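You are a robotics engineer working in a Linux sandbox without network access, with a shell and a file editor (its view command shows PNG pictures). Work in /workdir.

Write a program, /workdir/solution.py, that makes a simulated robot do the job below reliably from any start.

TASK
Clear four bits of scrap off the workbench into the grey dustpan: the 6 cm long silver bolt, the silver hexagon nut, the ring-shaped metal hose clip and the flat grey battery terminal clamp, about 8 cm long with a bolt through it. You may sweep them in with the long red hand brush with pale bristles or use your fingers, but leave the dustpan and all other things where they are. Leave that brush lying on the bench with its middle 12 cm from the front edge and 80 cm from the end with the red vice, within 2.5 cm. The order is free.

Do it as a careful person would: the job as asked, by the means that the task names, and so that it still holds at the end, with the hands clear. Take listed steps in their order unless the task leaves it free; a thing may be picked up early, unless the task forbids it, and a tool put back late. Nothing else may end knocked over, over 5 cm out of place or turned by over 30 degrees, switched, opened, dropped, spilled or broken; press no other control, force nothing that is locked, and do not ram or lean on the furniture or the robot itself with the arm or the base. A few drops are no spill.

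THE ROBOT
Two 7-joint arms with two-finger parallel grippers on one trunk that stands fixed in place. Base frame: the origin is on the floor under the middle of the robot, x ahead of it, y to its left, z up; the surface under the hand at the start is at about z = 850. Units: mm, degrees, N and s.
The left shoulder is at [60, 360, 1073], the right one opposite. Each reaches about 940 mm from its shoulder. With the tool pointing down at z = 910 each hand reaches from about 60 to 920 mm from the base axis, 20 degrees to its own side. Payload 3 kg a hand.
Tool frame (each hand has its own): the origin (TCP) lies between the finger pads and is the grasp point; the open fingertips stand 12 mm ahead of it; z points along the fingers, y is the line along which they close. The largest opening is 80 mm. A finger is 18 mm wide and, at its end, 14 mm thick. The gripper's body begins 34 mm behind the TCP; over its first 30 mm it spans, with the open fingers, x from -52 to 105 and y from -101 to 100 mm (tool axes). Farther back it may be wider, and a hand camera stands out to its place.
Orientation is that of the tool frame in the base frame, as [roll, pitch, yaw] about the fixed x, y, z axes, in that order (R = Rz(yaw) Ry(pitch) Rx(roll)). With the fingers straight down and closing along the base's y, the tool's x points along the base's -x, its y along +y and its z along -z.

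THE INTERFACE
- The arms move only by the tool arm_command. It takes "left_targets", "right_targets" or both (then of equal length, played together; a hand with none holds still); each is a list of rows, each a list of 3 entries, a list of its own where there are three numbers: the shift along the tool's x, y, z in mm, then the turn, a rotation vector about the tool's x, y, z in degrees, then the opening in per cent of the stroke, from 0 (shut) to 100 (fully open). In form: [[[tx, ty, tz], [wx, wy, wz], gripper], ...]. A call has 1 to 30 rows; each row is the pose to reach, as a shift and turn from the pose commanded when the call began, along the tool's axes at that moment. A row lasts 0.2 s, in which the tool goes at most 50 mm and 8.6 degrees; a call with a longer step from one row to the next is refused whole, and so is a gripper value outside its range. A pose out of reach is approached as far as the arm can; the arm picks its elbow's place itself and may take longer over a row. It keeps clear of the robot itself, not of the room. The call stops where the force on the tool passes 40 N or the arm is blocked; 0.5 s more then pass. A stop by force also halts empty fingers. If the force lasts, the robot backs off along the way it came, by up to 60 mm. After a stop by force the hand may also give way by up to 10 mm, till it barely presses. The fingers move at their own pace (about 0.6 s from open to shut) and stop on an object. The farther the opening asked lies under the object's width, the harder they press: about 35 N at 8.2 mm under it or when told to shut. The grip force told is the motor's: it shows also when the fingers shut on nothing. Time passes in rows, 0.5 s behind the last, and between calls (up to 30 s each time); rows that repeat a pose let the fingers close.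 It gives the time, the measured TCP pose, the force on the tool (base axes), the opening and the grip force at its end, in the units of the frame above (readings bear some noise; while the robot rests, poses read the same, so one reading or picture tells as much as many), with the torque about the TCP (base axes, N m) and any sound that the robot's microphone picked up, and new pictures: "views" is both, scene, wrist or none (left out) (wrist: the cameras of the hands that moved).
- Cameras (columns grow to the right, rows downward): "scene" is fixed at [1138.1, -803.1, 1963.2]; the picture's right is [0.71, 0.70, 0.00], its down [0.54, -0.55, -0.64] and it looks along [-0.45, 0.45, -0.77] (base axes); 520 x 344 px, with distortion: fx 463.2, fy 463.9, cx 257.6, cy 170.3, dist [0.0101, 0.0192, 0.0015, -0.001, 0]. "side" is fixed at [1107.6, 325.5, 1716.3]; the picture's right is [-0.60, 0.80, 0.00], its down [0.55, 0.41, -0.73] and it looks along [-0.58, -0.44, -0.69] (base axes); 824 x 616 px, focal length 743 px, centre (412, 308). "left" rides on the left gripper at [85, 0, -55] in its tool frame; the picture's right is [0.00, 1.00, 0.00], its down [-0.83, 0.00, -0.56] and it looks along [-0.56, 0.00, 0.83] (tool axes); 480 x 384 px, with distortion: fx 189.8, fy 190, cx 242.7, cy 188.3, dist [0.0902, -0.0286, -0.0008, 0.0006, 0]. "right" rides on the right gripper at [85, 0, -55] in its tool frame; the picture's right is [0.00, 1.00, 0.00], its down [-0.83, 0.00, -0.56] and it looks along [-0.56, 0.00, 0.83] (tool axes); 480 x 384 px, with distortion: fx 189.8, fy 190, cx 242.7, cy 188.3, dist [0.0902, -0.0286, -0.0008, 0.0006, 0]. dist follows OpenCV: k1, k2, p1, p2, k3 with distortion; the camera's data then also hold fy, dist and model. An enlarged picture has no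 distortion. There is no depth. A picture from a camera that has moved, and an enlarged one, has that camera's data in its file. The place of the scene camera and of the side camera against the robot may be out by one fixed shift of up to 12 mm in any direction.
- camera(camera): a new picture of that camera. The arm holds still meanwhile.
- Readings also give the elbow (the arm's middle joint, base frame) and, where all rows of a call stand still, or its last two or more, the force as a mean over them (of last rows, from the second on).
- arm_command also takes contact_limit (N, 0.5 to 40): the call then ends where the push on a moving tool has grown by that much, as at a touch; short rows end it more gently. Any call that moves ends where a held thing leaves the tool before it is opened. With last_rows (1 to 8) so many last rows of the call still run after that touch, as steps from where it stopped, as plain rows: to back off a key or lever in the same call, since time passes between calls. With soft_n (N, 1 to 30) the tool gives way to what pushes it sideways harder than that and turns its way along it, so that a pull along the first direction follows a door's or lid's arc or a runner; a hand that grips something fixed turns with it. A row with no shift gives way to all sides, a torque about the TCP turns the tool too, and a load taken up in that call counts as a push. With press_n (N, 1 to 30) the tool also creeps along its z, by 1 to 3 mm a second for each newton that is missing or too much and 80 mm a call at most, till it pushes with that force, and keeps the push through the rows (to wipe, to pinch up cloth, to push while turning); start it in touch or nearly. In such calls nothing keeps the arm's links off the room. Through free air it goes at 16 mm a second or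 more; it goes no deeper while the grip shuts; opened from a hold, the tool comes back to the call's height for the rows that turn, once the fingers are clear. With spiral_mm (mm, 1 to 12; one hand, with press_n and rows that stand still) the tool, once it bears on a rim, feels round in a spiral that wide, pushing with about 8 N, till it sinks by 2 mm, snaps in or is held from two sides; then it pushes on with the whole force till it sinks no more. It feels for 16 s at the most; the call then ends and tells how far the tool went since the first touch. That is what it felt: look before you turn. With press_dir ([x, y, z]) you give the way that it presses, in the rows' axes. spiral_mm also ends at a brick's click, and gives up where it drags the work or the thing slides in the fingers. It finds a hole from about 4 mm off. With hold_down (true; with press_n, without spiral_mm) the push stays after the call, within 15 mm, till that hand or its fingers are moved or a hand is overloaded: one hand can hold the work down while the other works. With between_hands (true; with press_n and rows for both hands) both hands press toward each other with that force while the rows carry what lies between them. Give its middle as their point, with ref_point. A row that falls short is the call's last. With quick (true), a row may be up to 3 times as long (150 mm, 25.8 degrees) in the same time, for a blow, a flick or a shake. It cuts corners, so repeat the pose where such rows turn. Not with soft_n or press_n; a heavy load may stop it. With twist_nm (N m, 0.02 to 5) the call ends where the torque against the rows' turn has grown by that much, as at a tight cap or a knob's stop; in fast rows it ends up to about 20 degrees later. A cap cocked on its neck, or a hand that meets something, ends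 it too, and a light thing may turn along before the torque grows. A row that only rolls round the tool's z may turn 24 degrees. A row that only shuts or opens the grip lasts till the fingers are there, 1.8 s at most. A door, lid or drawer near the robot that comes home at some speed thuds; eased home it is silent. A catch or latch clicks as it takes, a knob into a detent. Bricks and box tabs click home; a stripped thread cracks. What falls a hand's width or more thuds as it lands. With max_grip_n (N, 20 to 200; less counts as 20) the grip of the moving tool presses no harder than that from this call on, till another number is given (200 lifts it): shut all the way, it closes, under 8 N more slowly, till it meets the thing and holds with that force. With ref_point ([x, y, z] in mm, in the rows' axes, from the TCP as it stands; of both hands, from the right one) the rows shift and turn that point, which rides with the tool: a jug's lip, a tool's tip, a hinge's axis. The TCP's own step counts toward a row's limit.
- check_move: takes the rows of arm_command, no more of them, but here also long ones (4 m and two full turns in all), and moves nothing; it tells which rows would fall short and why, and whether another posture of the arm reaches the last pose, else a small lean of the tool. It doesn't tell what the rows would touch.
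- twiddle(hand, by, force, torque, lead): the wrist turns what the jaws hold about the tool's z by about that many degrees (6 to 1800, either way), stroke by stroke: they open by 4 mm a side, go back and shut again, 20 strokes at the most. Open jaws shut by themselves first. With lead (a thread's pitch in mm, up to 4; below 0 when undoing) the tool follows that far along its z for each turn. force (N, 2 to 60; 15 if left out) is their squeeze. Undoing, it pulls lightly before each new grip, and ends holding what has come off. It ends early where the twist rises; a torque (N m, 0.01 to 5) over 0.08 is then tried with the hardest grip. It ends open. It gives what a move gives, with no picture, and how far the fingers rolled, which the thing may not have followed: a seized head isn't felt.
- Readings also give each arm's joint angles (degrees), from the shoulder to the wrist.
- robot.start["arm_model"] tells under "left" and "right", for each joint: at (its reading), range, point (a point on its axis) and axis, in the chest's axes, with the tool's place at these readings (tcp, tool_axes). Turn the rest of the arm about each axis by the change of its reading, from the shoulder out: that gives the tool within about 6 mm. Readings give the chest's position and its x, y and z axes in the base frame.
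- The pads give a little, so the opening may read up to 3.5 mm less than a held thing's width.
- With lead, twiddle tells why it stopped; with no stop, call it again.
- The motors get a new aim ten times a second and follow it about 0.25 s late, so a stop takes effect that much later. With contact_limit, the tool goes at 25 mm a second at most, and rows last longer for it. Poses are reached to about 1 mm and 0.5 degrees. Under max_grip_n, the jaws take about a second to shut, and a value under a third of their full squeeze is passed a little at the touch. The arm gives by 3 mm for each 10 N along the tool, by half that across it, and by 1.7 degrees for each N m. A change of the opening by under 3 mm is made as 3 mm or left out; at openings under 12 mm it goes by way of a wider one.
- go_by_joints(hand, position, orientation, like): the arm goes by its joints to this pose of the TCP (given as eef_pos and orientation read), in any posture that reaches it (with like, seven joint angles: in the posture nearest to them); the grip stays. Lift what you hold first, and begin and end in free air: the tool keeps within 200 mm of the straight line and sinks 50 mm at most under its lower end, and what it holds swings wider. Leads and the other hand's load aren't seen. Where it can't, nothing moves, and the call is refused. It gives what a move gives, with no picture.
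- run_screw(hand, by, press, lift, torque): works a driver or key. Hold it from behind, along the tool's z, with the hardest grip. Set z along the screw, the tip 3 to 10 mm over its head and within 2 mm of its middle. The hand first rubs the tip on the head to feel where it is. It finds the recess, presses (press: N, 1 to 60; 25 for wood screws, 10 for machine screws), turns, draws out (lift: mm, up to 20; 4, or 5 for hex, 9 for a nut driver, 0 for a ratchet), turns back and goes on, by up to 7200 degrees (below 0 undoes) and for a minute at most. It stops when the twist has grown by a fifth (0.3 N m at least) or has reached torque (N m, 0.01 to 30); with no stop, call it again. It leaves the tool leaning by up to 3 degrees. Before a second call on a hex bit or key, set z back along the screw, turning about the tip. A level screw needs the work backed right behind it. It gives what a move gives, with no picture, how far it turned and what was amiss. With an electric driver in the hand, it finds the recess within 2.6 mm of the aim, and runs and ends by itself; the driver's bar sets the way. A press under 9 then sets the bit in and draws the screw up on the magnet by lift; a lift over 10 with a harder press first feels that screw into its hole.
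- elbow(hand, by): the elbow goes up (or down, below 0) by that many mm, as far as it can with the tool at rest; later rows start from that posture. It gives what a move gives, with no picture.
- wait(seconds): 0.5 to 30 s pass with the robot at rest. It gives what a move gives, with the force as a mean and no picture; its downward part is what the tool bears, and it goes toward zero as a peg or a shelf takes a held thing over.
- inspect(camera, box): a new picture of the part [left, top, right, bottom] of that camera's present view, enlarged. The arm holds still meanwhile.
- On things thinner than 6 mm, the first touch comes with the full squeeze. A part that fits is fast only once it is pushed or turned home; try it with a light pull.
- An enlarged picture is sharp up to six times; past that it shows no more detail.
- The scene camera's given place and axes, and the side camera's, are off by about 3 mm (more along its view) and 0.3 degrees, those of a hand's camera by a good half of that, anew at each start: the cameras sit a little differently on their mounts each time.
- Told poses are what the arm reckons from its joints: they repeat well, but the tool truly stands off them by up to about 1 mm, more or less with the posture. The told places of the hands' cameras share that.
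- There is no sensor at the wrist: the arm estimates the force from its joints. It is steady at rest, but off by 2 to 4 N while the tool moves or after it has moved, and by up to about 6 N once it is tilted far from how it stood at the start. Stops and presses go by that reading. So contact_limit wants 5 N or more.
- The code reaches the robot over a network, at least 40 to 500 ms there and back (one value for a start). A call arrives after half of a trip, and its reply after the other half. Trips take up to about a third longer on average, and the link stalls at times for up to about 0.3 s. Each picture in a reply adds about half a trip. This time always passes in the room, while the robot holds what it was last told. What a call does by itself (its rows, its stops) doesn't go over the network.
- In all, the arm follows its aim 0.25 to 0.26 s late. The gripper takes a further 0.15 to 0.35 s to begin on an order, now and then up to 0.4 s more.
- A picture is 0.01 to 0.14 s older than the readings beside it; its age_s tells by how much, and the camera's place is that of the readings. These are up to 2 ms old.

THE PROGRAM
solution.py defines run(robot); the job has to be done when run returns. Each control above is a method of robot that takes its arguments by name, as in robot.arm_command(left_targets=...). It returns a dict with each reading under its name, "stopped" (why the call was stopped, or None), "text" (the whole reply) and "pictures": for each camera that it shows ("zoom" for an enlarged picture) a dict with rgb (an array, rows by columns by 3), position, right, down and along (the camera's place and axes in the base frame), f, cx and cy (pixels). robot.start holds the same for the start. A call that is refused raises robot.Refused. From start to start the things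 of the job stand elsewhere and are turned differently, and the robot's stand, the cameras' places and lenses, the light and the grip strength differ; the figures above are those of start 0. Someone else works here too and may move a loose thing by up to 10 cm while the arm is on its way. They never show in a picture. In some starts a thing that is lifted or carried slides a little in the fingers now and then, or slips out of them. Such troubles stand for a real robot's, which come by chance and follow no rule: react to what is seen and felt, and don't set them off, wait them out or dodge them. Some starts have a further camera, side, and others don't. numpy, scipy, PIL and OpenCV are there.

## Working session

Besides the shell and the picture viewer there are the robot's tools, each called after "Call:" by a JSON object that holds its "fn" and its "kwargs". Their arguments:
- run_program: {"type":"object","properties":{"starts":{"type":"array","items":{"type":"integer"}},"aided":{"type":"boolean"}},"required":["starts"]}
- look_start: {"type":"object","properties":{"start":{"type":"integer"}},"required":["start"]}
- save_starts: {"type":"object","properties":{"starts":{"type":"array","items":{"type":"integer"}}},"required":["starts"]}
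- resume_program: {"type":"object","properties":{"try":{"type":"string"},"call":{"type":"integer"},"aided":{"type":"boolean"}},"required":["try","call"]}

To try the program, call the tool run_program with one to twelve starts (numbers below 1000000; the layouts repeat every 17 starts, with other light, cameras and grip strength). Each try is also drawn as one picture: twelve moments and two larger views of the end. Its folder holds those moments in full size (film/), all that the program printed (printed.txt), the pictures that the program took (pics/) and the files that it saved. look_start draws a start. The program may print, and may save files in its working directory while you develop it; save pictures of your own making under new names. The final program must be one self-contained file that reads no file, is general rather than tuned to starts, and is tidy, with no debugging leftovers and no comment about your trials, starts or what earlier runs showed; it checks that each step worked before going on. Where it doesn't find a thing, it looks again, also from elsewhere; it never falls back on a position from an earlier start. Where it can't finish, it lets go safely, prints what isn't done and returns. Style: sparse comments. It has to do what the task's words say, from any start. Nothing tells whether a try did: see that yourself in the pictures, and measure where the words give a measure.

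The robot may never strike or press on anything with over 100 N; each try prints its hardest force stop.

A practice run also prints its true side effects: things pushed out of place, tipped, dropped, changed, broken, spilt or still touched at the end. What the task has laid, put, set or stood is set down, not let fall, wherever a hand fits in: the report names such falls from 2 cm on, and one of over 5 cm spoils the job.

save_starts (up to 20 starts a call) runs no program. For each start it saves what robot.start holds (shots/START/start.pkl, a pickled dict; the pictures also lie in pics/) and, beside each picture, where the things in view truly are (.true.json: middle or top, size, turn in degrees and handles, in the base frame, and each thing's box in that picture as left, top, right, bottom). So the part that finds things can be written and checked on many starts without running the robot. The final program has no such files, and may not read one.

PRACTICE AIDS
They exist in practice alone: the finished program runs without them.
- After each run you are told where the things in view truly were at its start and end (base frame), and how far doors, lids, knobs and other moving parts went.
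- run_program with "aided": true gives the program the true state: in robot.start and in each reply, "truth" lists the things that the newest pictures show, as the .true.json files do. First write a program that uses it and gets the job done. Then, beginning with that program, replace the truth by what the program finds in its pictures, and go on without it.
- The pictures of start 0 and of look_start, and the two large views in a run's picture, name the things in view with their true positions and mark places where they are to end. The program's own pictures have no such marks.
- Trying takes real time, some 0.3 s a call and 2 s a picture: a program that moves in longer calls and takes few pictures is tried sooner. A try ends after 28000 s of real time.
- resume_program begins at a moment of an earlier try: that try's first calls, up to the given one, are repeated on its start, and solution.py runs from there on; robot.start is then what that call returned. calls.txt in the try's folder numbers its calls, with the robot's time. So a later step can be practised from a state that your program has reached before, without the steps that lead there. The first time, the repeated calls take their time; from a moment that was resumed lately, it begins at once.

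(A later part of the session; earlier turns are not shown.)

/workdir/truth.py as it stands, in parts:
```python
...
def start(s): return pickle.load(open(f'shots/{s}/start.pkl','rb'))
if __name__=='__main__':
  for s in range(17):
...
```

View /tmp/m_scene.png

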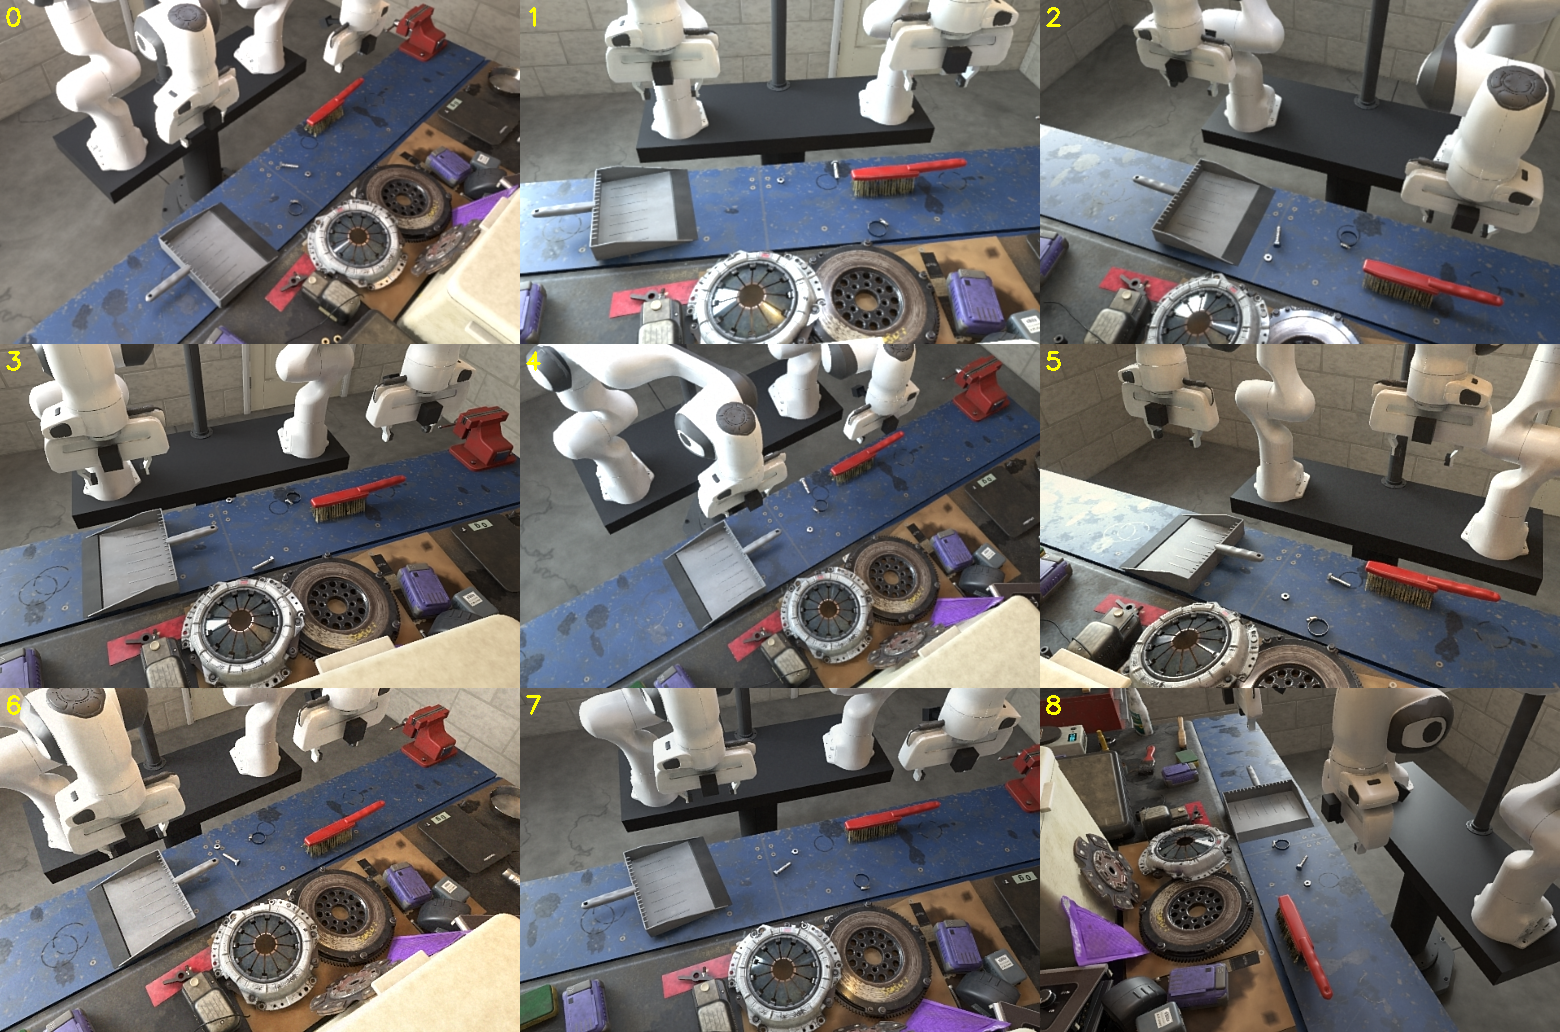

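View /tmp/m_right.png

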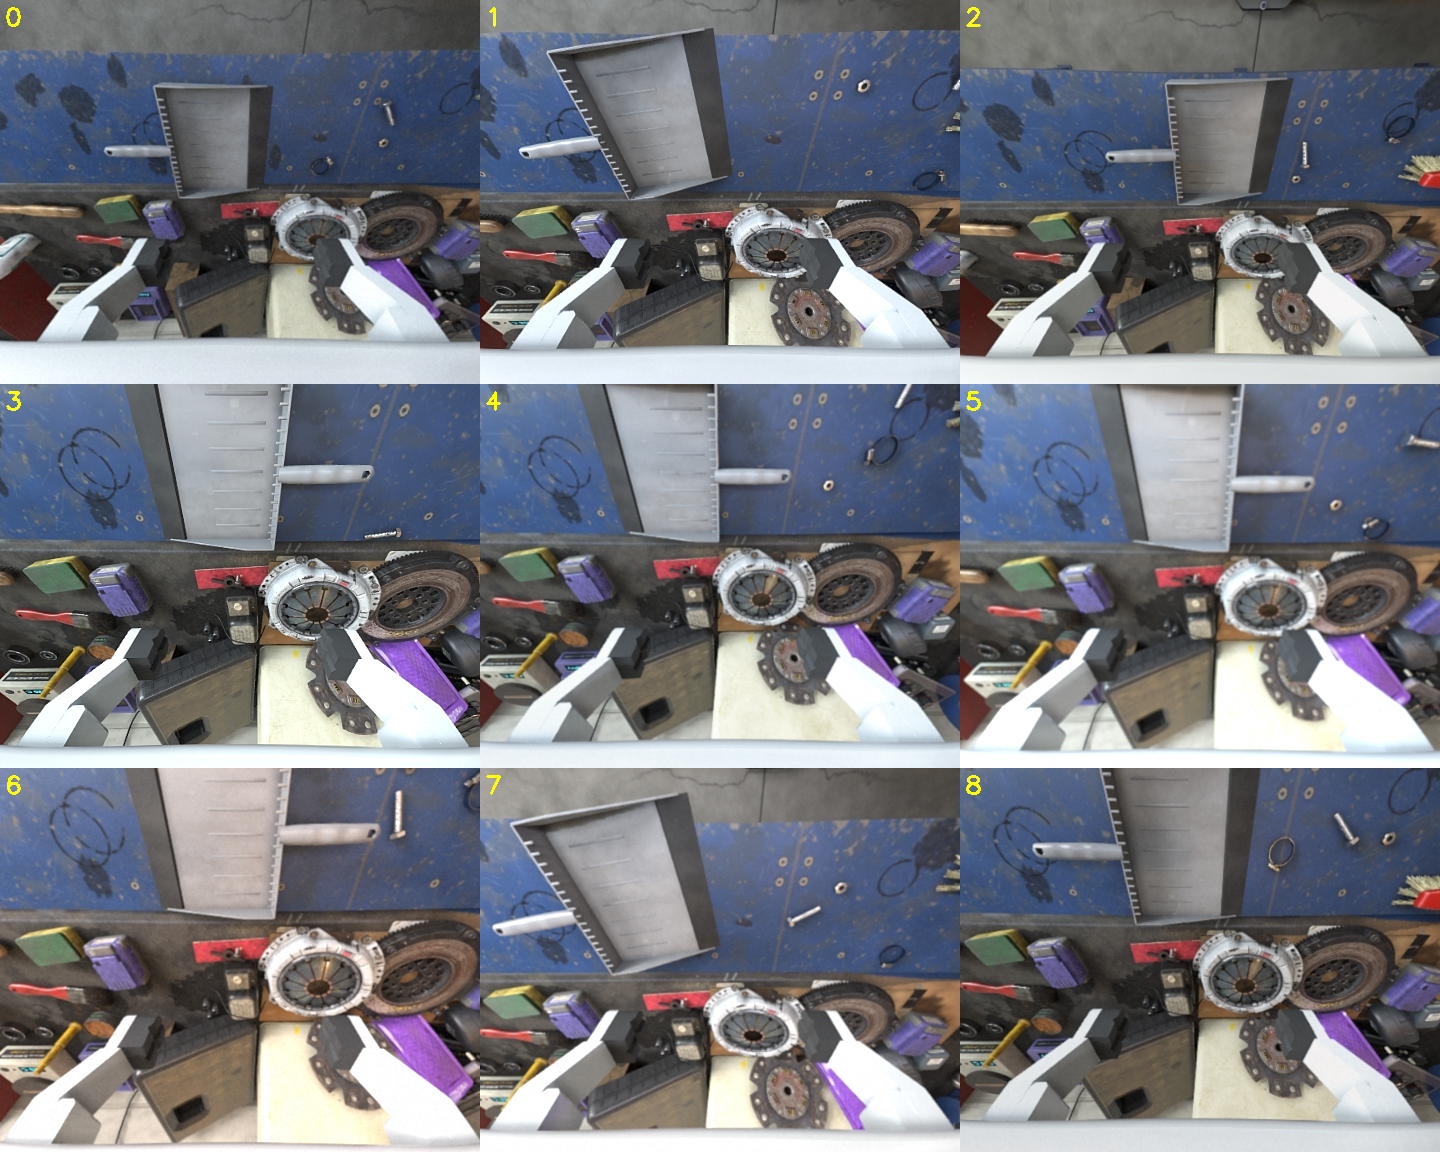

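View /tmp/m_left.png

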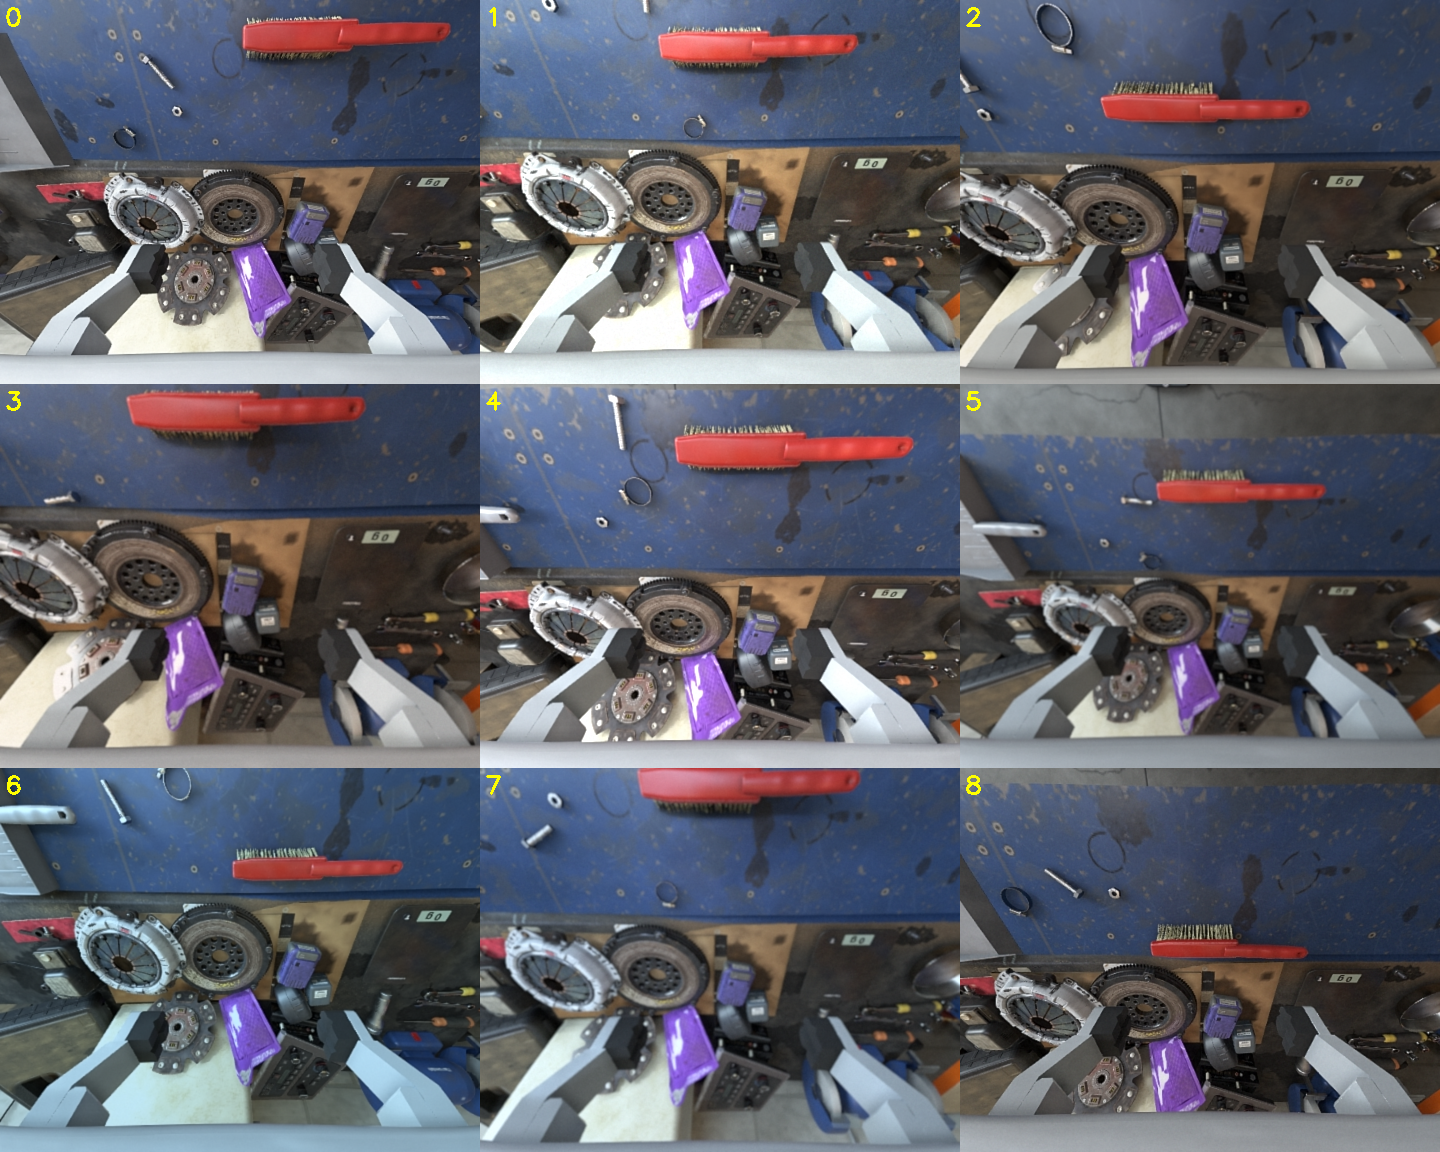

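Call:
{"fn": "look_start", "kwargs": {"start": 9}}

```text
t: 0.0
left_eef_pos: [569.0, 328.6, 1233.9]
left_orientation: [180.0, -0.1, 179.7]
left_force: [0.0, 0.0, 0.0]
left_moment: [0.0, 0.0, 0.0]
left_width: 79.9
left_grip_force: 0.0
left_joint angles: [1.4, -9.0, 1.9, 104.8, 0.3, 84.3, 3.0]
left_elbow: [92.1, 355.8, 1398.0]
right_eef_pos: [578.5, -234.4, 1227.6]
right_orientation: [-180.0, 0.0, 180.0]
right_force: [0.0, 0.0, 0.0]
right_moment: [0.0, 0.0, 0.0]
right_width: 79.9
right_grip_force: 0.0
right_joint angles: [7.5, -5.0, 5.8, 101.3, 0.5, 83.7, 13.2]
right_elbow: [112.1, -345.0, 1395.0]
chest position: [0.1, 0.0, 1073.1]
chest axes: [[1.0, -0.0002, 0.0], [0.0002, 1.0, 0.0], [0.0, 0.0, 1.0]]
pictures: runs/002_start9/pics/000_scene.png, runs/002_start9/pics/000_right.png, runs/002_start9/pics/000_left.png, runs/002_start9/pics/000_side.png
```

```bash
cd /workdir; cat > solution.py <<'E'
import numpy as np, pickle
from scipy.spatial.transform import Rotation as Rot

def R_of(rpy): return Rot.from_euler('xyz', rpy, degrees=True).as_matrix()
def down(yaw=0, pitch=0):
    return Rot.from_euler('z', yaw, degrees=True).as_matrix() @ Rot.from_euler('y', pitch, degrees=True).as_matrix() @ np.diag([-1., 1, -1])

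def run(robot):
    st = {'r': robot.start}
    def move(h, p, R, g=100, **kw):
        r = st['r']
        p0 = np.array(r[h+'_eef_pos']); R0 = R_of(r[h+'_orientation'])
        d = R0.T @ (np.array(p)-p0); w = Rot.from_matrix(R0.T@R).as_rotvec(degrees=True)
        n = int(max(np.linalg.norm(d)/40, np.linalg.norm(w)/7, 1))+1
        rows = [[list(d*k/n), list(w*k/n), g] for k in range(1, n+1)]
        r = robot.arm_command(**{h+'_targets': rows}, **kw)
        st['r'] = r
        print(r['text'])
        return r
    T = {t['name']+('_top' if 'top' in t else ''): t for t in robot.start['truth']}
    print(T.keys())
    out = []
    def zoom(h, P, half):
        pic = st['r']['pictures'][h] if st['r'].get('pictures') and h in st['r']['pictures'] else robot.camera(camera=h)['pictures'][h]
        q = np.array(P)-pic['position']
        u = pic['cx']+pic['f']*(q@pic['right'])/(q@pic['along']); v = pic['cy']+pic['f']*(q@pic['down'])/(q@pic['along'])
        box = [int(max(0,u-half)), int(max(0,v-half)), int(min(480,u+half)), int(min(384,v+half))]
        z = robot.inspect(camera=h, box=box)
        print(box, z['text'], {k: (v if k != 'rgb' else v.shape) for k, v in z['pictures']['zoom'].items()})
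        out.append(z['pictures']['zoom'])
    c = np.array(T['battery terminal clamp']['centre'])
    print(robot.check_move(right_targets=[[[-300,0,200],[0,0,0],100],[[-500,0,200],[0,0,0],100]]))
    move('left', [560, 450, 1150], down())
    move('right', c+[-30, 0, 150], down(), views='wrist')
    zoom('right', c, 60)
    move('right', c+[0, 0, 130], down(-90), views='wrist')
    zoom('right', c, 80)
    move('right', c+[0, 0, 130], down(0))
    move('right', c+[-20, 0, 130], down(90), views='wrist')
    zoom('right', c, 80)
    p = np.array(T['dustpan']['centre'])
    move('right', p+[0, 40, 180], down(0), views='wrist')
    move('right', p+[-160, 40, 100], down(0), views='wrist')
    for n in ['bolt', 'nut', 'hose clip']:
        c = np.array(T[n]['centre'])
        move('right', c+[0, 0, 110], down(0), views='wrist')
        zoom('right', c, 45)
    move('left', [560, 700, 1200], down(0), views='both')
    move('left', [450, 850, 1200], down(0), views='wrist')
    pickle.dump(out, open('z.pkl', 'wb'))
E
```

```text
(no output)
```

Call:
{"fn": "run_program", "kwargs": {"starts": [0], "aided": true}}

```text
start 0: the program ran to its end; ended at 31 s after 19 calls; force stops 0; side effects: none; picture: runs/003_start0/film.png
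truly, at the start (base frame, mm): bolt middle [562.0, -74.0, 859.0], turned 37.0 degrees; dustpan top [628.0, -447.0, 855.0], turned 89.0 degrees; nut middle [625.0, -57.0, 854.0], turned 137.0 degrees; hose clip middle [681.0, -177.0, 856.0], turned -139.0 degrees; battery terminal clamp middle [832.0, -358.0, 859.0], turned -98.0 degrees; hand brush middle [514.0, 218.0, 889.0], turned -90.0 degrees; cover bolt middle [770.0, 86.0, 884.0], turned -90.0 degrees; dustpan middle [627.0, -485.0, 882.0], turned 89.0 degrees; cover bolt middle [803.0, -34.0, 884.0], turned -90.0 degrees; plastic tag middle [780.0, 15.0, 851.0], turned -90.0 degrees; small washer middle [774.0, 210.0, 853.0], turned -90.0 degrees; cover bolt middle [859.0, 175.0, 884.0], turned -90.0 degrees; black card end middle [815.0, 218.0, 853.0], turned to 0.0 degrees (shut 0.0, open 150.0); flywheel middle [891.0, 54.0, 875.0], turned -90.0 degrees; purple battery pack release button middle [873.0, 266.0, 895.0], slid to -0.0 (shut 0.0, open 3.0)
truly, at the end (base frame, mm): bolt middle [562.0, -74.0, 859.0], turned 37.0 degrees; dustpan top [628.0, -447.0, 855.0], turned 89.0 degrees; nut middle [625.0, -57.0, 854.0], turned 137.0 degrees; hose clip middle [681.0, -177.0, 856.0], turned -139.0 degrees; battery terminal clamp middle [832.0, -358.0, 859.0], turned -98.0 degrees; hand brush middle [514.0, 218.0, 889.0], turned -90.0 degrees; plastic tag middle [781.0, -219.0, 851.0], turned -90.0 degrees; cover bolt middle [803.0, -34.0, 884.0], turned -90.0 degrees; pressure plate middle [886.0, -161.0, 894.0], turned -90.0 degrees; plastic tag middle [780.0, 15.0, 851.0], turned -90.0 degrees; terminal clamp bolt middle [831.0, -338.0, 861.0], turned to -0.0 degrees (shut 0.0, open 720.0);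 red box flap middle [827.0, -340.0, 851.0], turned -90.0 degrees; round cream release button middle [874.0, -336.0, 900.0], slid to -0.0 (shut 0.0, open 4.0); cover bolt middle [770.0, 86.0, 884.0], turned -90.0 degrees; vice jaw middle [470.0, 760.0, 920.0], slid to 0.0 (shut 0.0, open 80.0); dustpan middle [627.0, -485.0, 882.0], turned 89.0 degrees
truly, parts that move: black card end turns from 0 (shut) to 150 (open) degrees: 0 at the start, 0 to 0 on the way, 0 at the end; purple battery pack release button slides from 0 (shut) to 3 (open) mm: -0 at the start, -0 to -0 on the way, -0 at the end; parts scale tare button slides from 0 (shut) to 2 (open) mm: -0 at the start, -0 to -0 on the way, -0 at the end; vice jaw slides from 0 (shut) to 80 (open) mm: 0 at the start, 0 to 0 on the way, 0 at the end; vice screw bar turns from 0 (shut) to 200 (open) degrees: 0 at the start, 0 to 0 on the way, 0 at the end; round cream release button slides from 0 (shut) to 4 (open) mm: -0 at the start, -0 to -0 on the way, -0 at the end; terminal clamp bolt turns from 0 (shut) to 720 (open) degrees: -0 at the start, -0 to -0 on the way, -0 at the end; spare purple pack release button slides from 0 (shut) to 3 (open) mm: -0 at the start, -0 to -0 on the way, -0 at the end
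_orientation: [180.0, 0.0, -180.0]
left_force: [0.0, -1.5, 1.8]
left_moment: [0.17, -0.11, -0.06]
left_width: 80.0
left_grip_force: 0.2
left_joint angles: [2.8, -9.7, -12.2, 117.6, -2.2, 71.9, -8.5]
left_elbow: [87.0, 376.1, 1398.2]
right_eef_pos: [680.9, -178.0, 966.8]
right_orientation: [179.6, 0.3, -179.9]
right_force: [0.9, 0.1, 1.1]
right_moment: [0.08, -0.03, 0.21]
right_width: 80.0
right_grip_force: 0.0
right_joint angles: [2.2, 23.6, 15.6, 103.1, -7.2, 53.9, 20.8]
right_elbow: [258.1, -329.7, 1331.0]
right joints allow a turn about the tool's z of: [100.0, -250.0]
chest position: [-0.1, 0.2, 1073.3]
chest axes: [[1.0, 0.0, 0.0001], [0.0, 1.0, -0.0002], [-0.0001, 0.0002, 1.0]]
[198, 119, 288, 209] 4.31 times; it has an f, cx and cy of its own {'position': array([ 595.9, -179.5, 1020.8]), 'right': array([-6.0e-04,  1.0e+00,  6.9e-03]), 'down': array([ 0.8242, -0.0034,  0.5663]), 'along': array([ 0.5663,  0.006 , -0.8242]), 'f': 818.2, 'cx': 238.7, 'cy': 294.9, 'age_s': 0.038, 'rgb': (384, 480, 3)}
t: 29.1
left_eef_pos: [559.6, 700.4, 1199.5]
left_orientation: [-179.8, 0.0, -180.0]
left_force: [1.5, -1.7, 2.2]
left_moment: [0.16, 0.11, -0.1]
left_width: 80.0
left_grip_force: 0.1
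left_joint angles: [-10.7, 8.8, -25.9, 89.4, 4.0, 82.8, -36.9]
left_elbow: [173.2, 417.8, 1374.0]
right_eef_pos: [680.8, -178.0, 966.7]
right_orientation: [179.7, 0.4, -180.0]
right_force: [0.8, 0.5, 0.6]
right_moment: [0.1, -0.12, 0.09]
right_width: 80.0
right_grip_force: 0.1
right_joint angles: [2.3, 23.6, 15.6, 103.1, -7.4, 53.8, 21.0]
right_elbow: [258.1, -329.7, 1331.0]
left joints allow a turn about the tool's z of: [170.0, -160.0]
chest position: [0.0, -0.1, 1073.3]
chest axes: [[1.0, 0.0, 0.0], [0.0, 1.0, 0.0001], [0.0, -0.0001, 1.0]]
t: 30.9
left_eef_pos: [450.5, 849.8, 1200.7]
left_orientation: [-179.9, 0.0, 179.9]
left_force: [-0.8, -1.3, -0.2]
left_moment: [0.1, -0.15, 0.07]
left_width: 80.0
left_grip_force: 0.0
left_joint angles: [-23.8, 14.3, -32.4, 83.2, 7.8, 84.8, -56.3]
left_elbow: [174.8, 458.9, 1362.0]
right_eef_pos: [681.0, -177.9, 966.3]
right_orientation: [179.7, 0.3, 180.0]
right_force: [1.0, 0.9, 2.1]
right_moment: [0.03, 0.01, 0.03]
right_width: 80.0
right_grip_force: 0.0
right_joint angles: [2.3, 23.6, 15.6, 103.1, -7.4, 53.9, 21.0]
right_elbow: [258.1, -329.7, 1331.0]
left joints allow a turn about the tool's z of: [150.0, -180.0]
chest position: [0.2, -0.1, 1073.3]
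chest axes: [[1.0, 0.0001, -0.0002], [-0.0001, 1.0, 0.0001], [0.0002, -0.0001, 1.0]]
```

```bash
cd /workdir; ls runs/003_start0 runs/003_start0/pics; cat runs/003_start0/calls.txt; head -c 2500 runs/003_start0/printed.txt; grep -E "right_eef_pos|right_orien|allow|times" runs/003_start0/printed.txt | cut -c1-200 | head -60
```

```text
runs/003_start0:
calls.txt
film
film.png
pics
printed.txt
solution.py
z.pkl

runs/003_start0/pics:
000_left.json
000_left.png
000_right.json
000_right.png
000_scene.json
000_scene.png
000_side.json
000_side.png
003_right.json
003_right.png
005_zoom.json
005_zoom.png
006_right.json
006_right.png
007_zoom.json
007_zoom.png
010_right.json
010_right.png
011_zoom.json
011_zoom.png
012_right.json
012_right.png
014_right.json
014_right.png
015_right.json
015_right.png
016_zoom.json
016_zoom.png
017_right.json
017_right.png
019_zoom.json
019_zoom.png
020_right.json
020_right.png
021_zoom.json
021_zoom.png
022_left.json
022_left.png
022_scene.json
022_scene.png
023_left.json
023_left.png
1 0.1 s check_move
2 2.8 s arm_command
3 5.3 s arm_command
4 5.5 s inspect
5 8.8 s arm_command
6 9.0 s inspect
7 12.4 s arm_command
8 15.7 s arm_command
9 15.9 s inspect
10 19.2 s arm_command
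11 21.0 s arm_command
12 23.7 s arm_command
13 23.9 s inspect
14 25.0 s arm_command
15 25.2 s inspect
16 26.8 s arm_command
17 27.0 s inspect
18 29.1 s arm_command
19 30.9 s arm_command
dict_keys(['bolt', 'dustpan_top', 'nut', 'hose clip', 'battery terminal clamp', 'hand brush', 'cover bolt', 'dustpan', 'plastic tag', 'small washer', 'black card end', 'flywheel', 'purple battery pack release button'])
{'stopped': None, 'text': 'right hand would fall short: row 2 (row 2: the arm is stretched; short by 196.0 mm and 0.0 degrees; no clear posture reaches the last pose from here)', 'right hand would fall short': 'row 2 (row 2: the arm is stretched; short by 196.0 mm and 0.0 degrees; no clear posture reaches the last pose from here)', 'truth': [{'name': 'bolt', 'centre': [562.0, -74.0, 859.0], 'size': [58.0, 20.0, 17.0], 'yaw': 37.0, 'tilt': 0, 'foot_top_z': [850.0, 867.0]}, {'name': 'dustpan', 'top': [628.0, -447.0, 855.0], 'size': [143.0, 202.0], 'yaw': 89.0}, {'name': 'nut', 'centre': [625.0, -57.0, 854.0], 'size': [19.0, 16.0, 8.0], 'yaw': 137.0, 'tilt': 0, 'foot_top_z': [850.0, 858.0]}, {'name': 'hose clip', 'centre': [681.0, -177.0, 856.0], 'size': [42.0, 49.0, 12.0], 'yaw': -139.0, 'tilt': 0, 'foot_top_z': [850.0, 862.0]}, {'name': 'battery terminal clamp', 'centre': [832.0, -358.0, 859.0], 'size': [80.0, 26.0, 13.0], 'yaw': -98.0, 'tilt': 0, 'foot_top_z': [853.0, 866.0]}, {'name': 'hand brush', 'centre': [514.0, 218.0, 889.0], 'size': [284.0, 36.0, 78.0], 'yaw': -90.0, 'tilt': 0, 'foot_top_z': [850.0, 928.0], 'handles': [[514.0, 303.0, 913.0]]}, {'name': 'cover bolt', 'centre': [770.0, 86.0, 884.0], 'size': [16.0, 16.0, 26.0], 'yaw': -90.0, 'tilt': 0, 'foot_top_z': [871.0, 897.0]}, {'name': 'dustpan', 'centre': [627.0, -485.0, 882.0], 'size': [343.0, 245.0, 64.0], 'yaw':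 89.0, 'tilt': 0, 'foot_top_z': [850.0, 914.0], 'handles': [[625.0, -603.0, 899.0]]}, {'name': 'cover bolt', 'centre': [803.0, -34.0, 884.0], 'size': [16.0, 16.0, 26.0], 'yaw': -90.0, 'tilt': 0, 'foot_top_z': [871.0, 897.0]}, {'name': 'plastic tag', 'centre': [780.0, 15.0, 851.0], 'size': [77.0, 39.0, 1.0], 'yaw': -90.0, 'tilt': 0, 'foot_top_z': [850.0, 851.0]}, {'name': 'small washer', 'centre': [774.0, 210.0, 853.0], 'size': [14.0, 14.0, 1.0], 'yaw': -90.0, 'tilt': 0, 'foot_top_z': [853.0, 854.0]}, {'name': 'cover bolt', 'centre': [859.0, 175.0, 884.0], 'size': [16.0, 16.0, 26.0], 'yaw': -90.0, 'tilt': 0, 'foot_top_z': [871.0, 897.0]}, {'name': 'black card end', 'centre': [815.0, 218.0, 853.0], 'moves': 'turns', 'axis': [0.0, -1.0, 0.0], 'pivot': [847.0, 216.0, 853.0], 'now': 0.0, 'shut_open': [0.0, 150.0]}, {'name': 'flywheel', 'centre': [891.0, 54.0, 875.0], 'size': right_eef_pos: [546.6, -372.4, 1221.4]
right_orientation: [-180.0, 0.0, 180.0]
left joints allow a turn about the tool's z of: [200.0, -130.0]
right_eef_pos: [801.8, -358.0, 1009.3]
right_orientation: [-180.0, -0.1, 180.0]
right joints allow a turn about the tool's z of: [130.0, -220.0]
[183, 112, 303, 232] 3.24 times; it has an f, cx and cy of its own {'position': array([ 717.1, -359.1, 1063. ]), 'right': array([-1.4e-03,  1.0e+00,  3.0e-04]), 'down': array([0.828 , 0.001 , 0.5607])
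right_eef_pos: [832.5, -357.9, 988.8]
right_orientation: [179.9, 0.1, 90.1]
right joints allow a turn about the tool's z of: [40.0, -310.0]
[161, 76, 321, 236] 2.45 times; it has an f, cx and cy of its own {'position': array([ 832.6, -273.2, 1043.2]), 'right': array([1.0e+00, 2.9e-03, 3.0e-04]), 'down': array([ 0.0021, -0.8266,  0.5628]),
right_eef_pos: [831.7, -357.9, 989.1]
right_orientation: [179.9, 0.2, 179.9]
right joints allow a turn about the tool's z of: [130.0, -220.0]
right_eef_pos: [812.1, -358.0, 989.0]
right_orientation: [179.7, 0.0, -89.8]
right joints allow a turn about the tool's z of: [220.0, -130.0]
[143, 76, 303, 236] 2.46 times; it has an f, cx and cy of its own {'position': array([ 812.6, -443.4, 1043.9]), 'right': array([-1.    , -0.0044,  0.004 ]), 'down': array([-0.0014,  0.8265,  0.5629]),
right_eef_pos: [626.4, -444.1, 1061.8]
right_orientation: [180.0, 0.4, 179.9]
right joints allow a turn about the tool's z of: [120.0, -200.0]
right_eef_pos: [466.7, -445.1, 982.6]
right_orientation: [180.0, -0.2, -179.9]
right joints allow a turn about the tool's z of: [140.0, -240.0]
right_eef_pos: [563.2, -74.1, 968.1]
right_orientation: [-179.9, -0.2, 179.9]
right joints allow a turn about the tool's z of: [90.0, -270.0]
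[198, 119, 288, 209] 4.31 times; it has an f, cx and cy of its own {'position': array([ 478.6,  -74.5, 1023.4]), 'right': array([-0.0012,  1.    ,  0.0011]), 'down': array([8.287e-01, 4.000e-04, 5.598
right_eef_pos: [624.8, -57.0, 964.5]
right_orientation: [180.0, -0.3, 180.0]
right joints allow a turn about the tool's z of: [90.0, -270.0]
[197, 120, 287, 210] 4.31 times; it has an f, cx and cy of its own {'position': array([ 540.5,  -57.4, 1019.3]), 'right': array([-7.0e-04,  1.0e+00,  1.6e-03]), 'down': array([ 8.287e-01, -3.000e-04, 
right_eef_pos: [680.9, -178.0, 966.8]
right_orientation: [179.6, 0.3, -179.9]
right joints allow a turn about the tool's z of: [100.0, -250.0]
[198, 119, 288, 209] 4.31 times; it has an f, cx and cy of its own {'position': array([ 595.9, -179.5, 1020.8]), 'right': array([-6.0e-04,  1.0e+00,  6.9e-03]), 'down': array([ 0.8242, -0.0034,  0.566
right_eef_pos: [680.8, -178.0, 966.7]
right_orientation: [179.7, 0.4, -180.0]
left joints allow a turn about the tool's z of: [170.0, -160.0]
right_eef_pos: [681.0, -177.9, 966.3]
right_orientation: [179.7, 0.3, 180.0]
left joints allow a turn about the tool's z of: [150.0, -180.0]
```

View /workdir/runs/002_start9/pics/000_side.png

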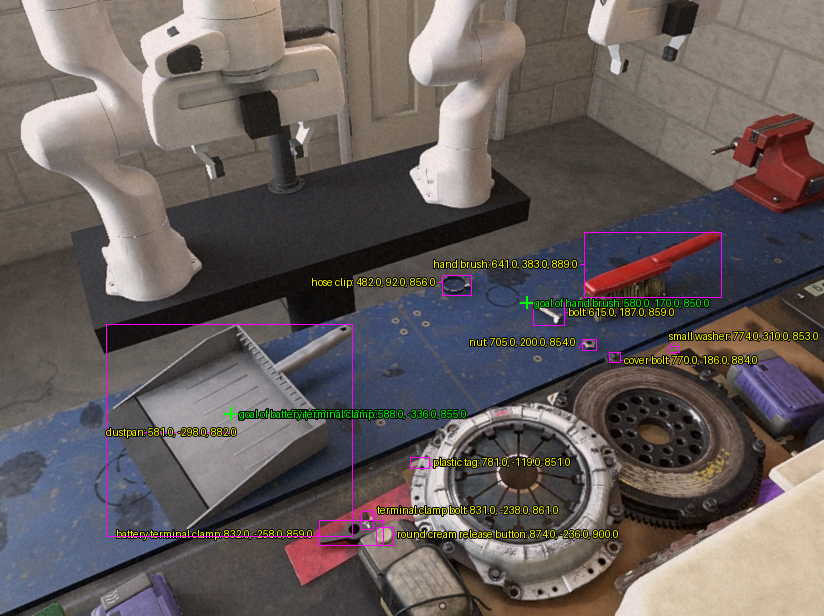

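```bash
cd /workdir; cat > mont.py <<'E'
import sys,cv2,numpy as np,os
def mont(files,out,cols=3,scale=1.0,labels=None):
    ims=[cv2.imread(f) if isinstance(f,str) else f for f in files]
    ims=[cv2.resize(i,None,fx=scale,fy=scale,interpolation=cv2.INTER_CUBIC if scale>1 else cv2.INTER_AREA) for i in ims]
    h=max(i.shape[0] for i in ims); w=max(i.shape[1] for i in ims)
    rows=(len(ims)+cols-1)//cols
    M=np.zeros((rows*h,cols*w,3),np.uint8)
    for k,i in enumerate(ims):
        if i.ndim==2: i=cv2.cvtColor(i,cv2.COLOR_GRAY2BGR)
        i=i.copy()
        lab=labels[k] if labels else (os.path.basename(files[k]) if isinstance(files[k],str) else '')
        cv2.putText(i,str(lab),(3,14),0,0.45,(0,255,255),1)
        M[k//cols*h:k//cols*h+i.shape[0],k%cols*w:k%cols*w+i.shape[1]]=i
    cv2.imwrite(out,M)
if __name__=='__main__':
    mont(sys.argv[4:],sys.argv[1],int(sys.argv[2]),float(sys.argv[3]))
E
P=runs/003_start0/pics; python3 mont.py /tmp/a.png 3 1 $P/003_right.png $P/006_right.png $P/010_right.png $P/005_zoom.png $P/007_zoom.png $P/011_zoom.png; python3 mont.py /tmp/b.png 3 1 $P/012_right.png $P/014_right.png $P/015_right.png $P/016_zoom.png $P/019_zoom.png $P/021_zoom.png $P/022_left.png $P/023_left.png $P/020_right.png
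```

```text
(no output)
```

View /tmp/a.png

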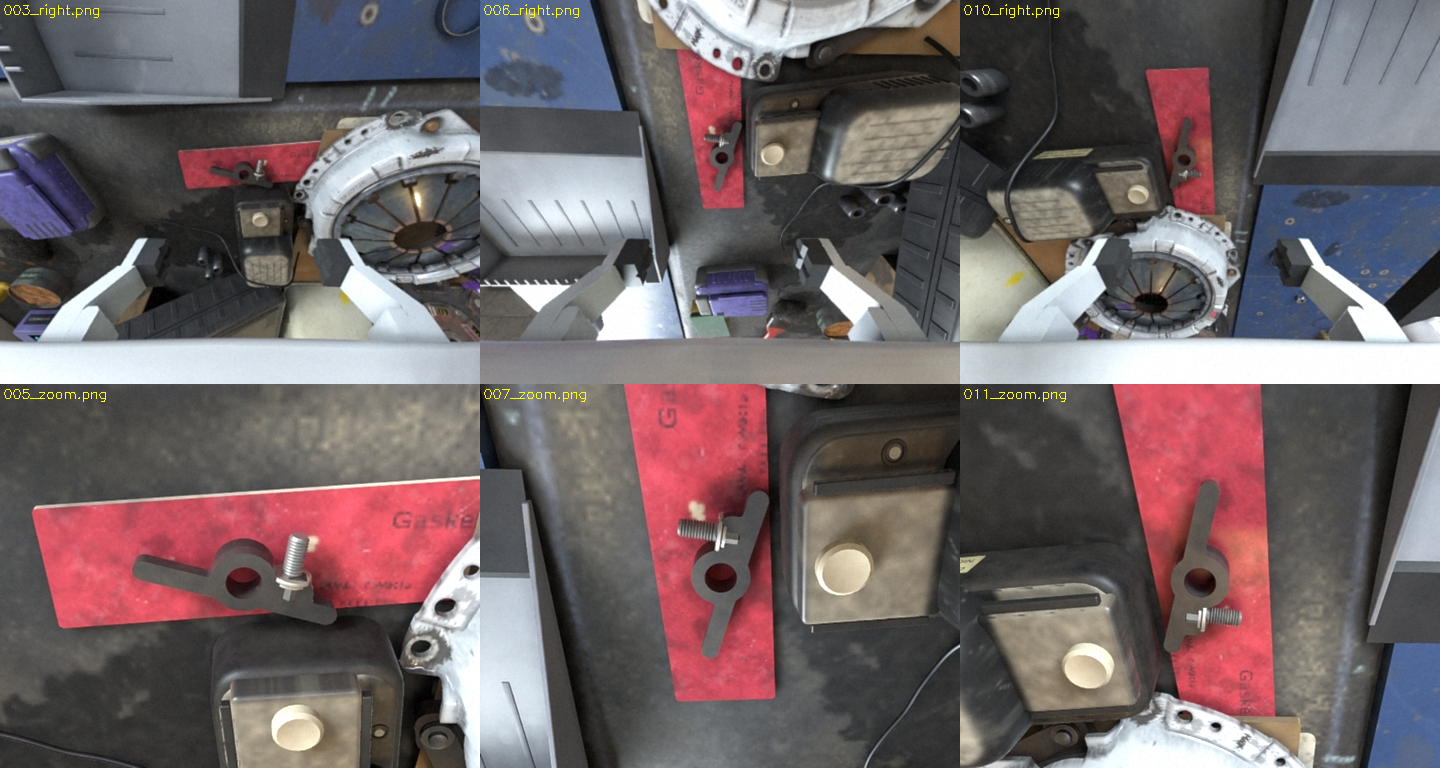

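View /tmp/b.png

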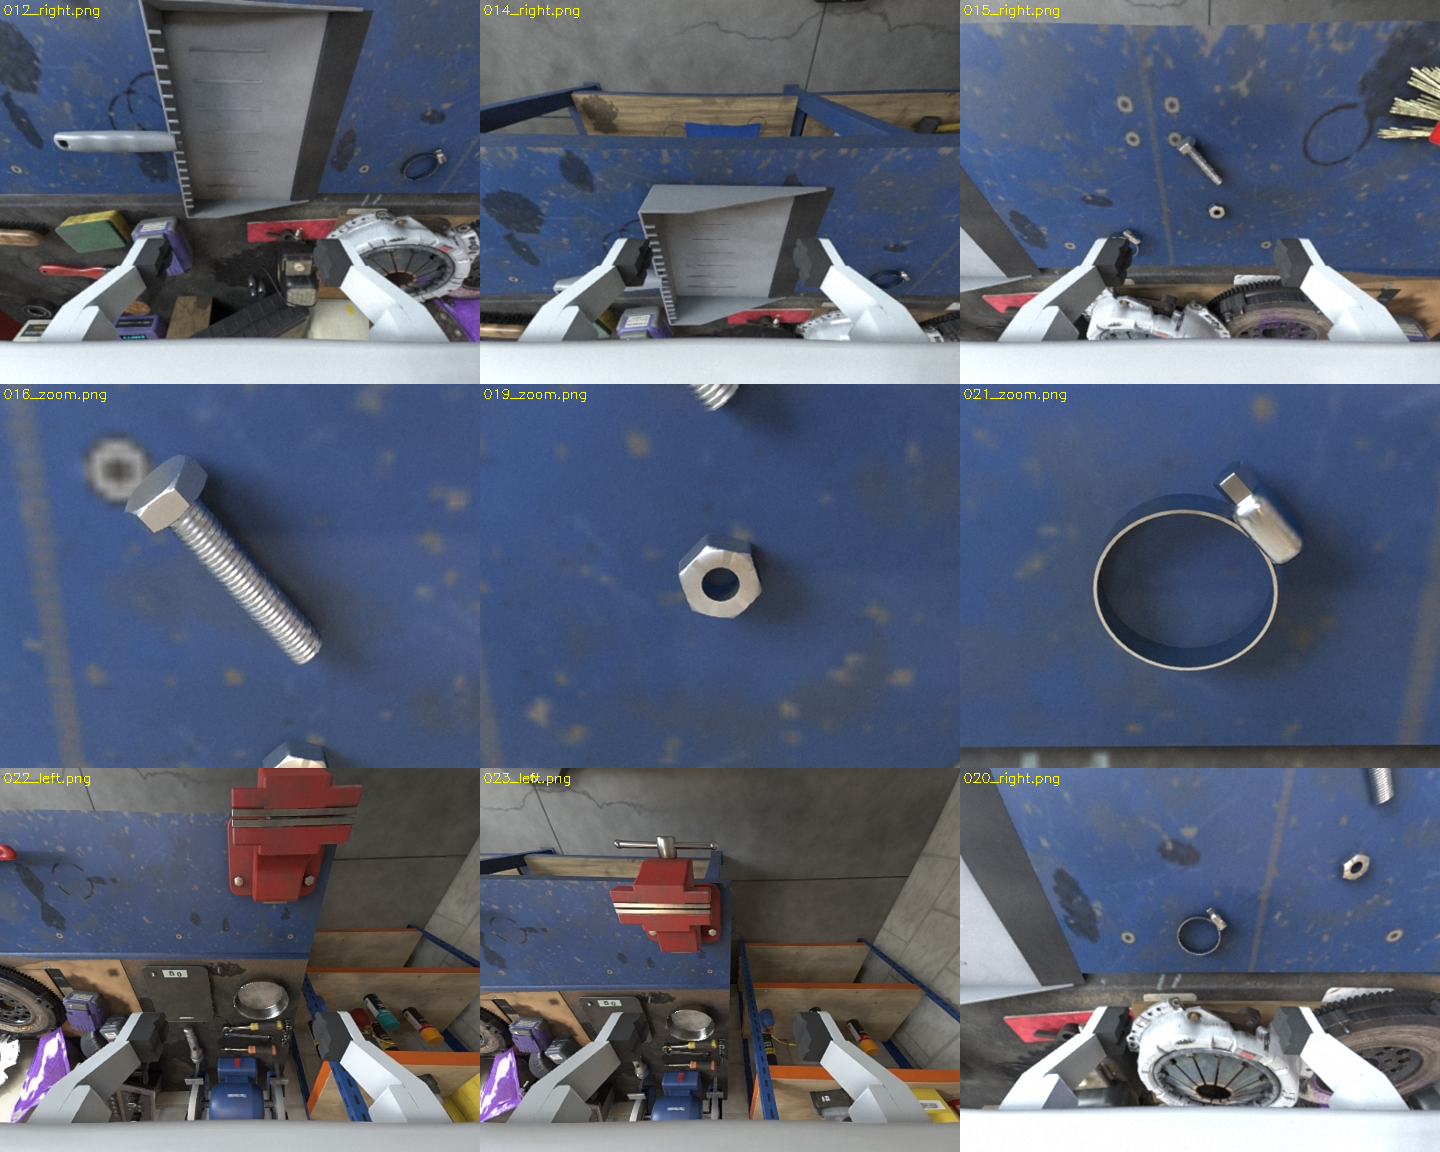

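```bash
cd /workdir; cat > geo.py <<'E'
import numpy as np, cv2, json
def load(base):
    p=json.load(open(base+'.json'))
    for k in ('position','right','down','along','dist'):
        if k in p: p[k]=np.array(p[k],float)
    p['rgb']=cv2.imread(base+'.png')[:,:,::-1].copy()
    return p
def project(p,P):
    q=np.asarray(P,float)-p['position']
    z=q@p['along']; x=q@p['right']/z; y=q@p['down']/z
    if 'dist' in p:
        k1,k2,p1,p2,k3=p['dist']; r2=x*x+y*y; s=1+r2*(k1+r2*(k2+r2*k3))
        x,y=x*s+2*p1*x*y+p2*(r2+2*x*x), y*s+p1*(r2+2*y*y)+2*p2*x*y
    return p['cx']+p['f']*x, p['cy']+p.get('fy',p['f'])*y
def ray(p,u,v):
    K=np.array([[p['f'],0,p['cx']],[0,p.get('fy',p['f']),p['cy']],[0,0,1]])
    x,y=cv2.undistortPoints(np.array([[[u,v]]],float),K,p.get('dist',np.zeros(5)))[0,0]
    d=x*p['right']+y*p['down']+p['along']; return d/np.linalg.norm(d)
def tri(obs):
    A=np.zeros((3,3));b=np.zeros(3)
    for p,u,v in obs:
        d=ray(p,u,v);M=np.eye(3)-np.outer(d,d);A+=M;b+=M@p['position']
    X=np.linalg.solve(A,b)
    return X.round(1),[round(float(np.hypot(*(np.array(project(p,X))-(u,v)))),1) for p,u,v in obs]
def onz(p,u,v,z):
    d=ray(p,u,v); return (p['position']+d*(z-p['position'][2])/d[2]).round(1)
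def ortho(p,x0,x1,y0,y1,z,res):
    X,Y=np.meshgrid(np.arange(x0,x1,res),np.arange(y0,y1,res),indexing='ij')
    u,v=project(p,np.dstack([X,Y,np.full_like(X,z,dtype=float)]))
    return cv2.remap(p['rgb'],u.astype('f4'),v.astype('f4'),cv2.INTER_CUBIC)
def grid(im,x0,y0,res,step):
    im=im.copy()
    for x in range(int(np.ceil(x0/step))*step,int(x0+im.shape[0]*res),step):
        r=int(round((x-x0)/res)); im[r,::3]=(0,255,0); cv2.putText(im,str(x),(0,r-1),0,.35,(255,255,0))
    for y in range(int(np.ceil(y0/step))*step,int(y0+im.shape[1]*res),step):
        c=int(round((y-y0)/res)); im[::3,c]=(0,255,0); cv2.putText(im,str(y),(c+1,im.shape[0]-3),0,.35,(255,255,0))
    return im
E
python3 -c "
from geo import *
from mont import mont
P='runs/003_start0/pics/'
a,b,c=[load(P+n) for n in ('005_zoom','007_zoom','011_zoom')]
ims=[grid(ortho(p,800,880,-410,-300,z,.2),800,-410,.2,10)[:,:,::-1] for z in (853,864) for p in (a,b,c)]
mont(ims,'/tmp/a.png',3)
print('button',tri([(a,298,726-384),(b,845-480,569-384),(c,1087-960,666-384)]))
print('ring',tri([(a,243,582-384),(b,721-480,577-384),(c,1199-960,582-384)]))
print('tip',tri([(a,134,572-384),(b,709-480,657-384),(c,1211-960,481-384)]))
print('tip2',tri([(a,336,616-384),(b,762-480,492-384),(c,1170-960,653-384)]))
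a,b,c=[load(P+n) for n in ('003_right','006_right','010_right')]
mont([P+'006_right.png',P+'010_right.png',P+'003_right.png'],'/tmp/b.png',2,1.7)
"
```

```text
button (array([ 872.9, -337.6,  898.3]), [2.1, 2.2, 0.5])
ring (array([ 831.4, -357.1,  864.6]), [1.0, 0.4, 0.7])
tip (array([ 825.7, -397.7,  865.3]), [2.5, 0.6, 3.1])
tip2 (array([ 846.5, -321.5,  865.4]), [1.9, 1.5, 1.0])
```

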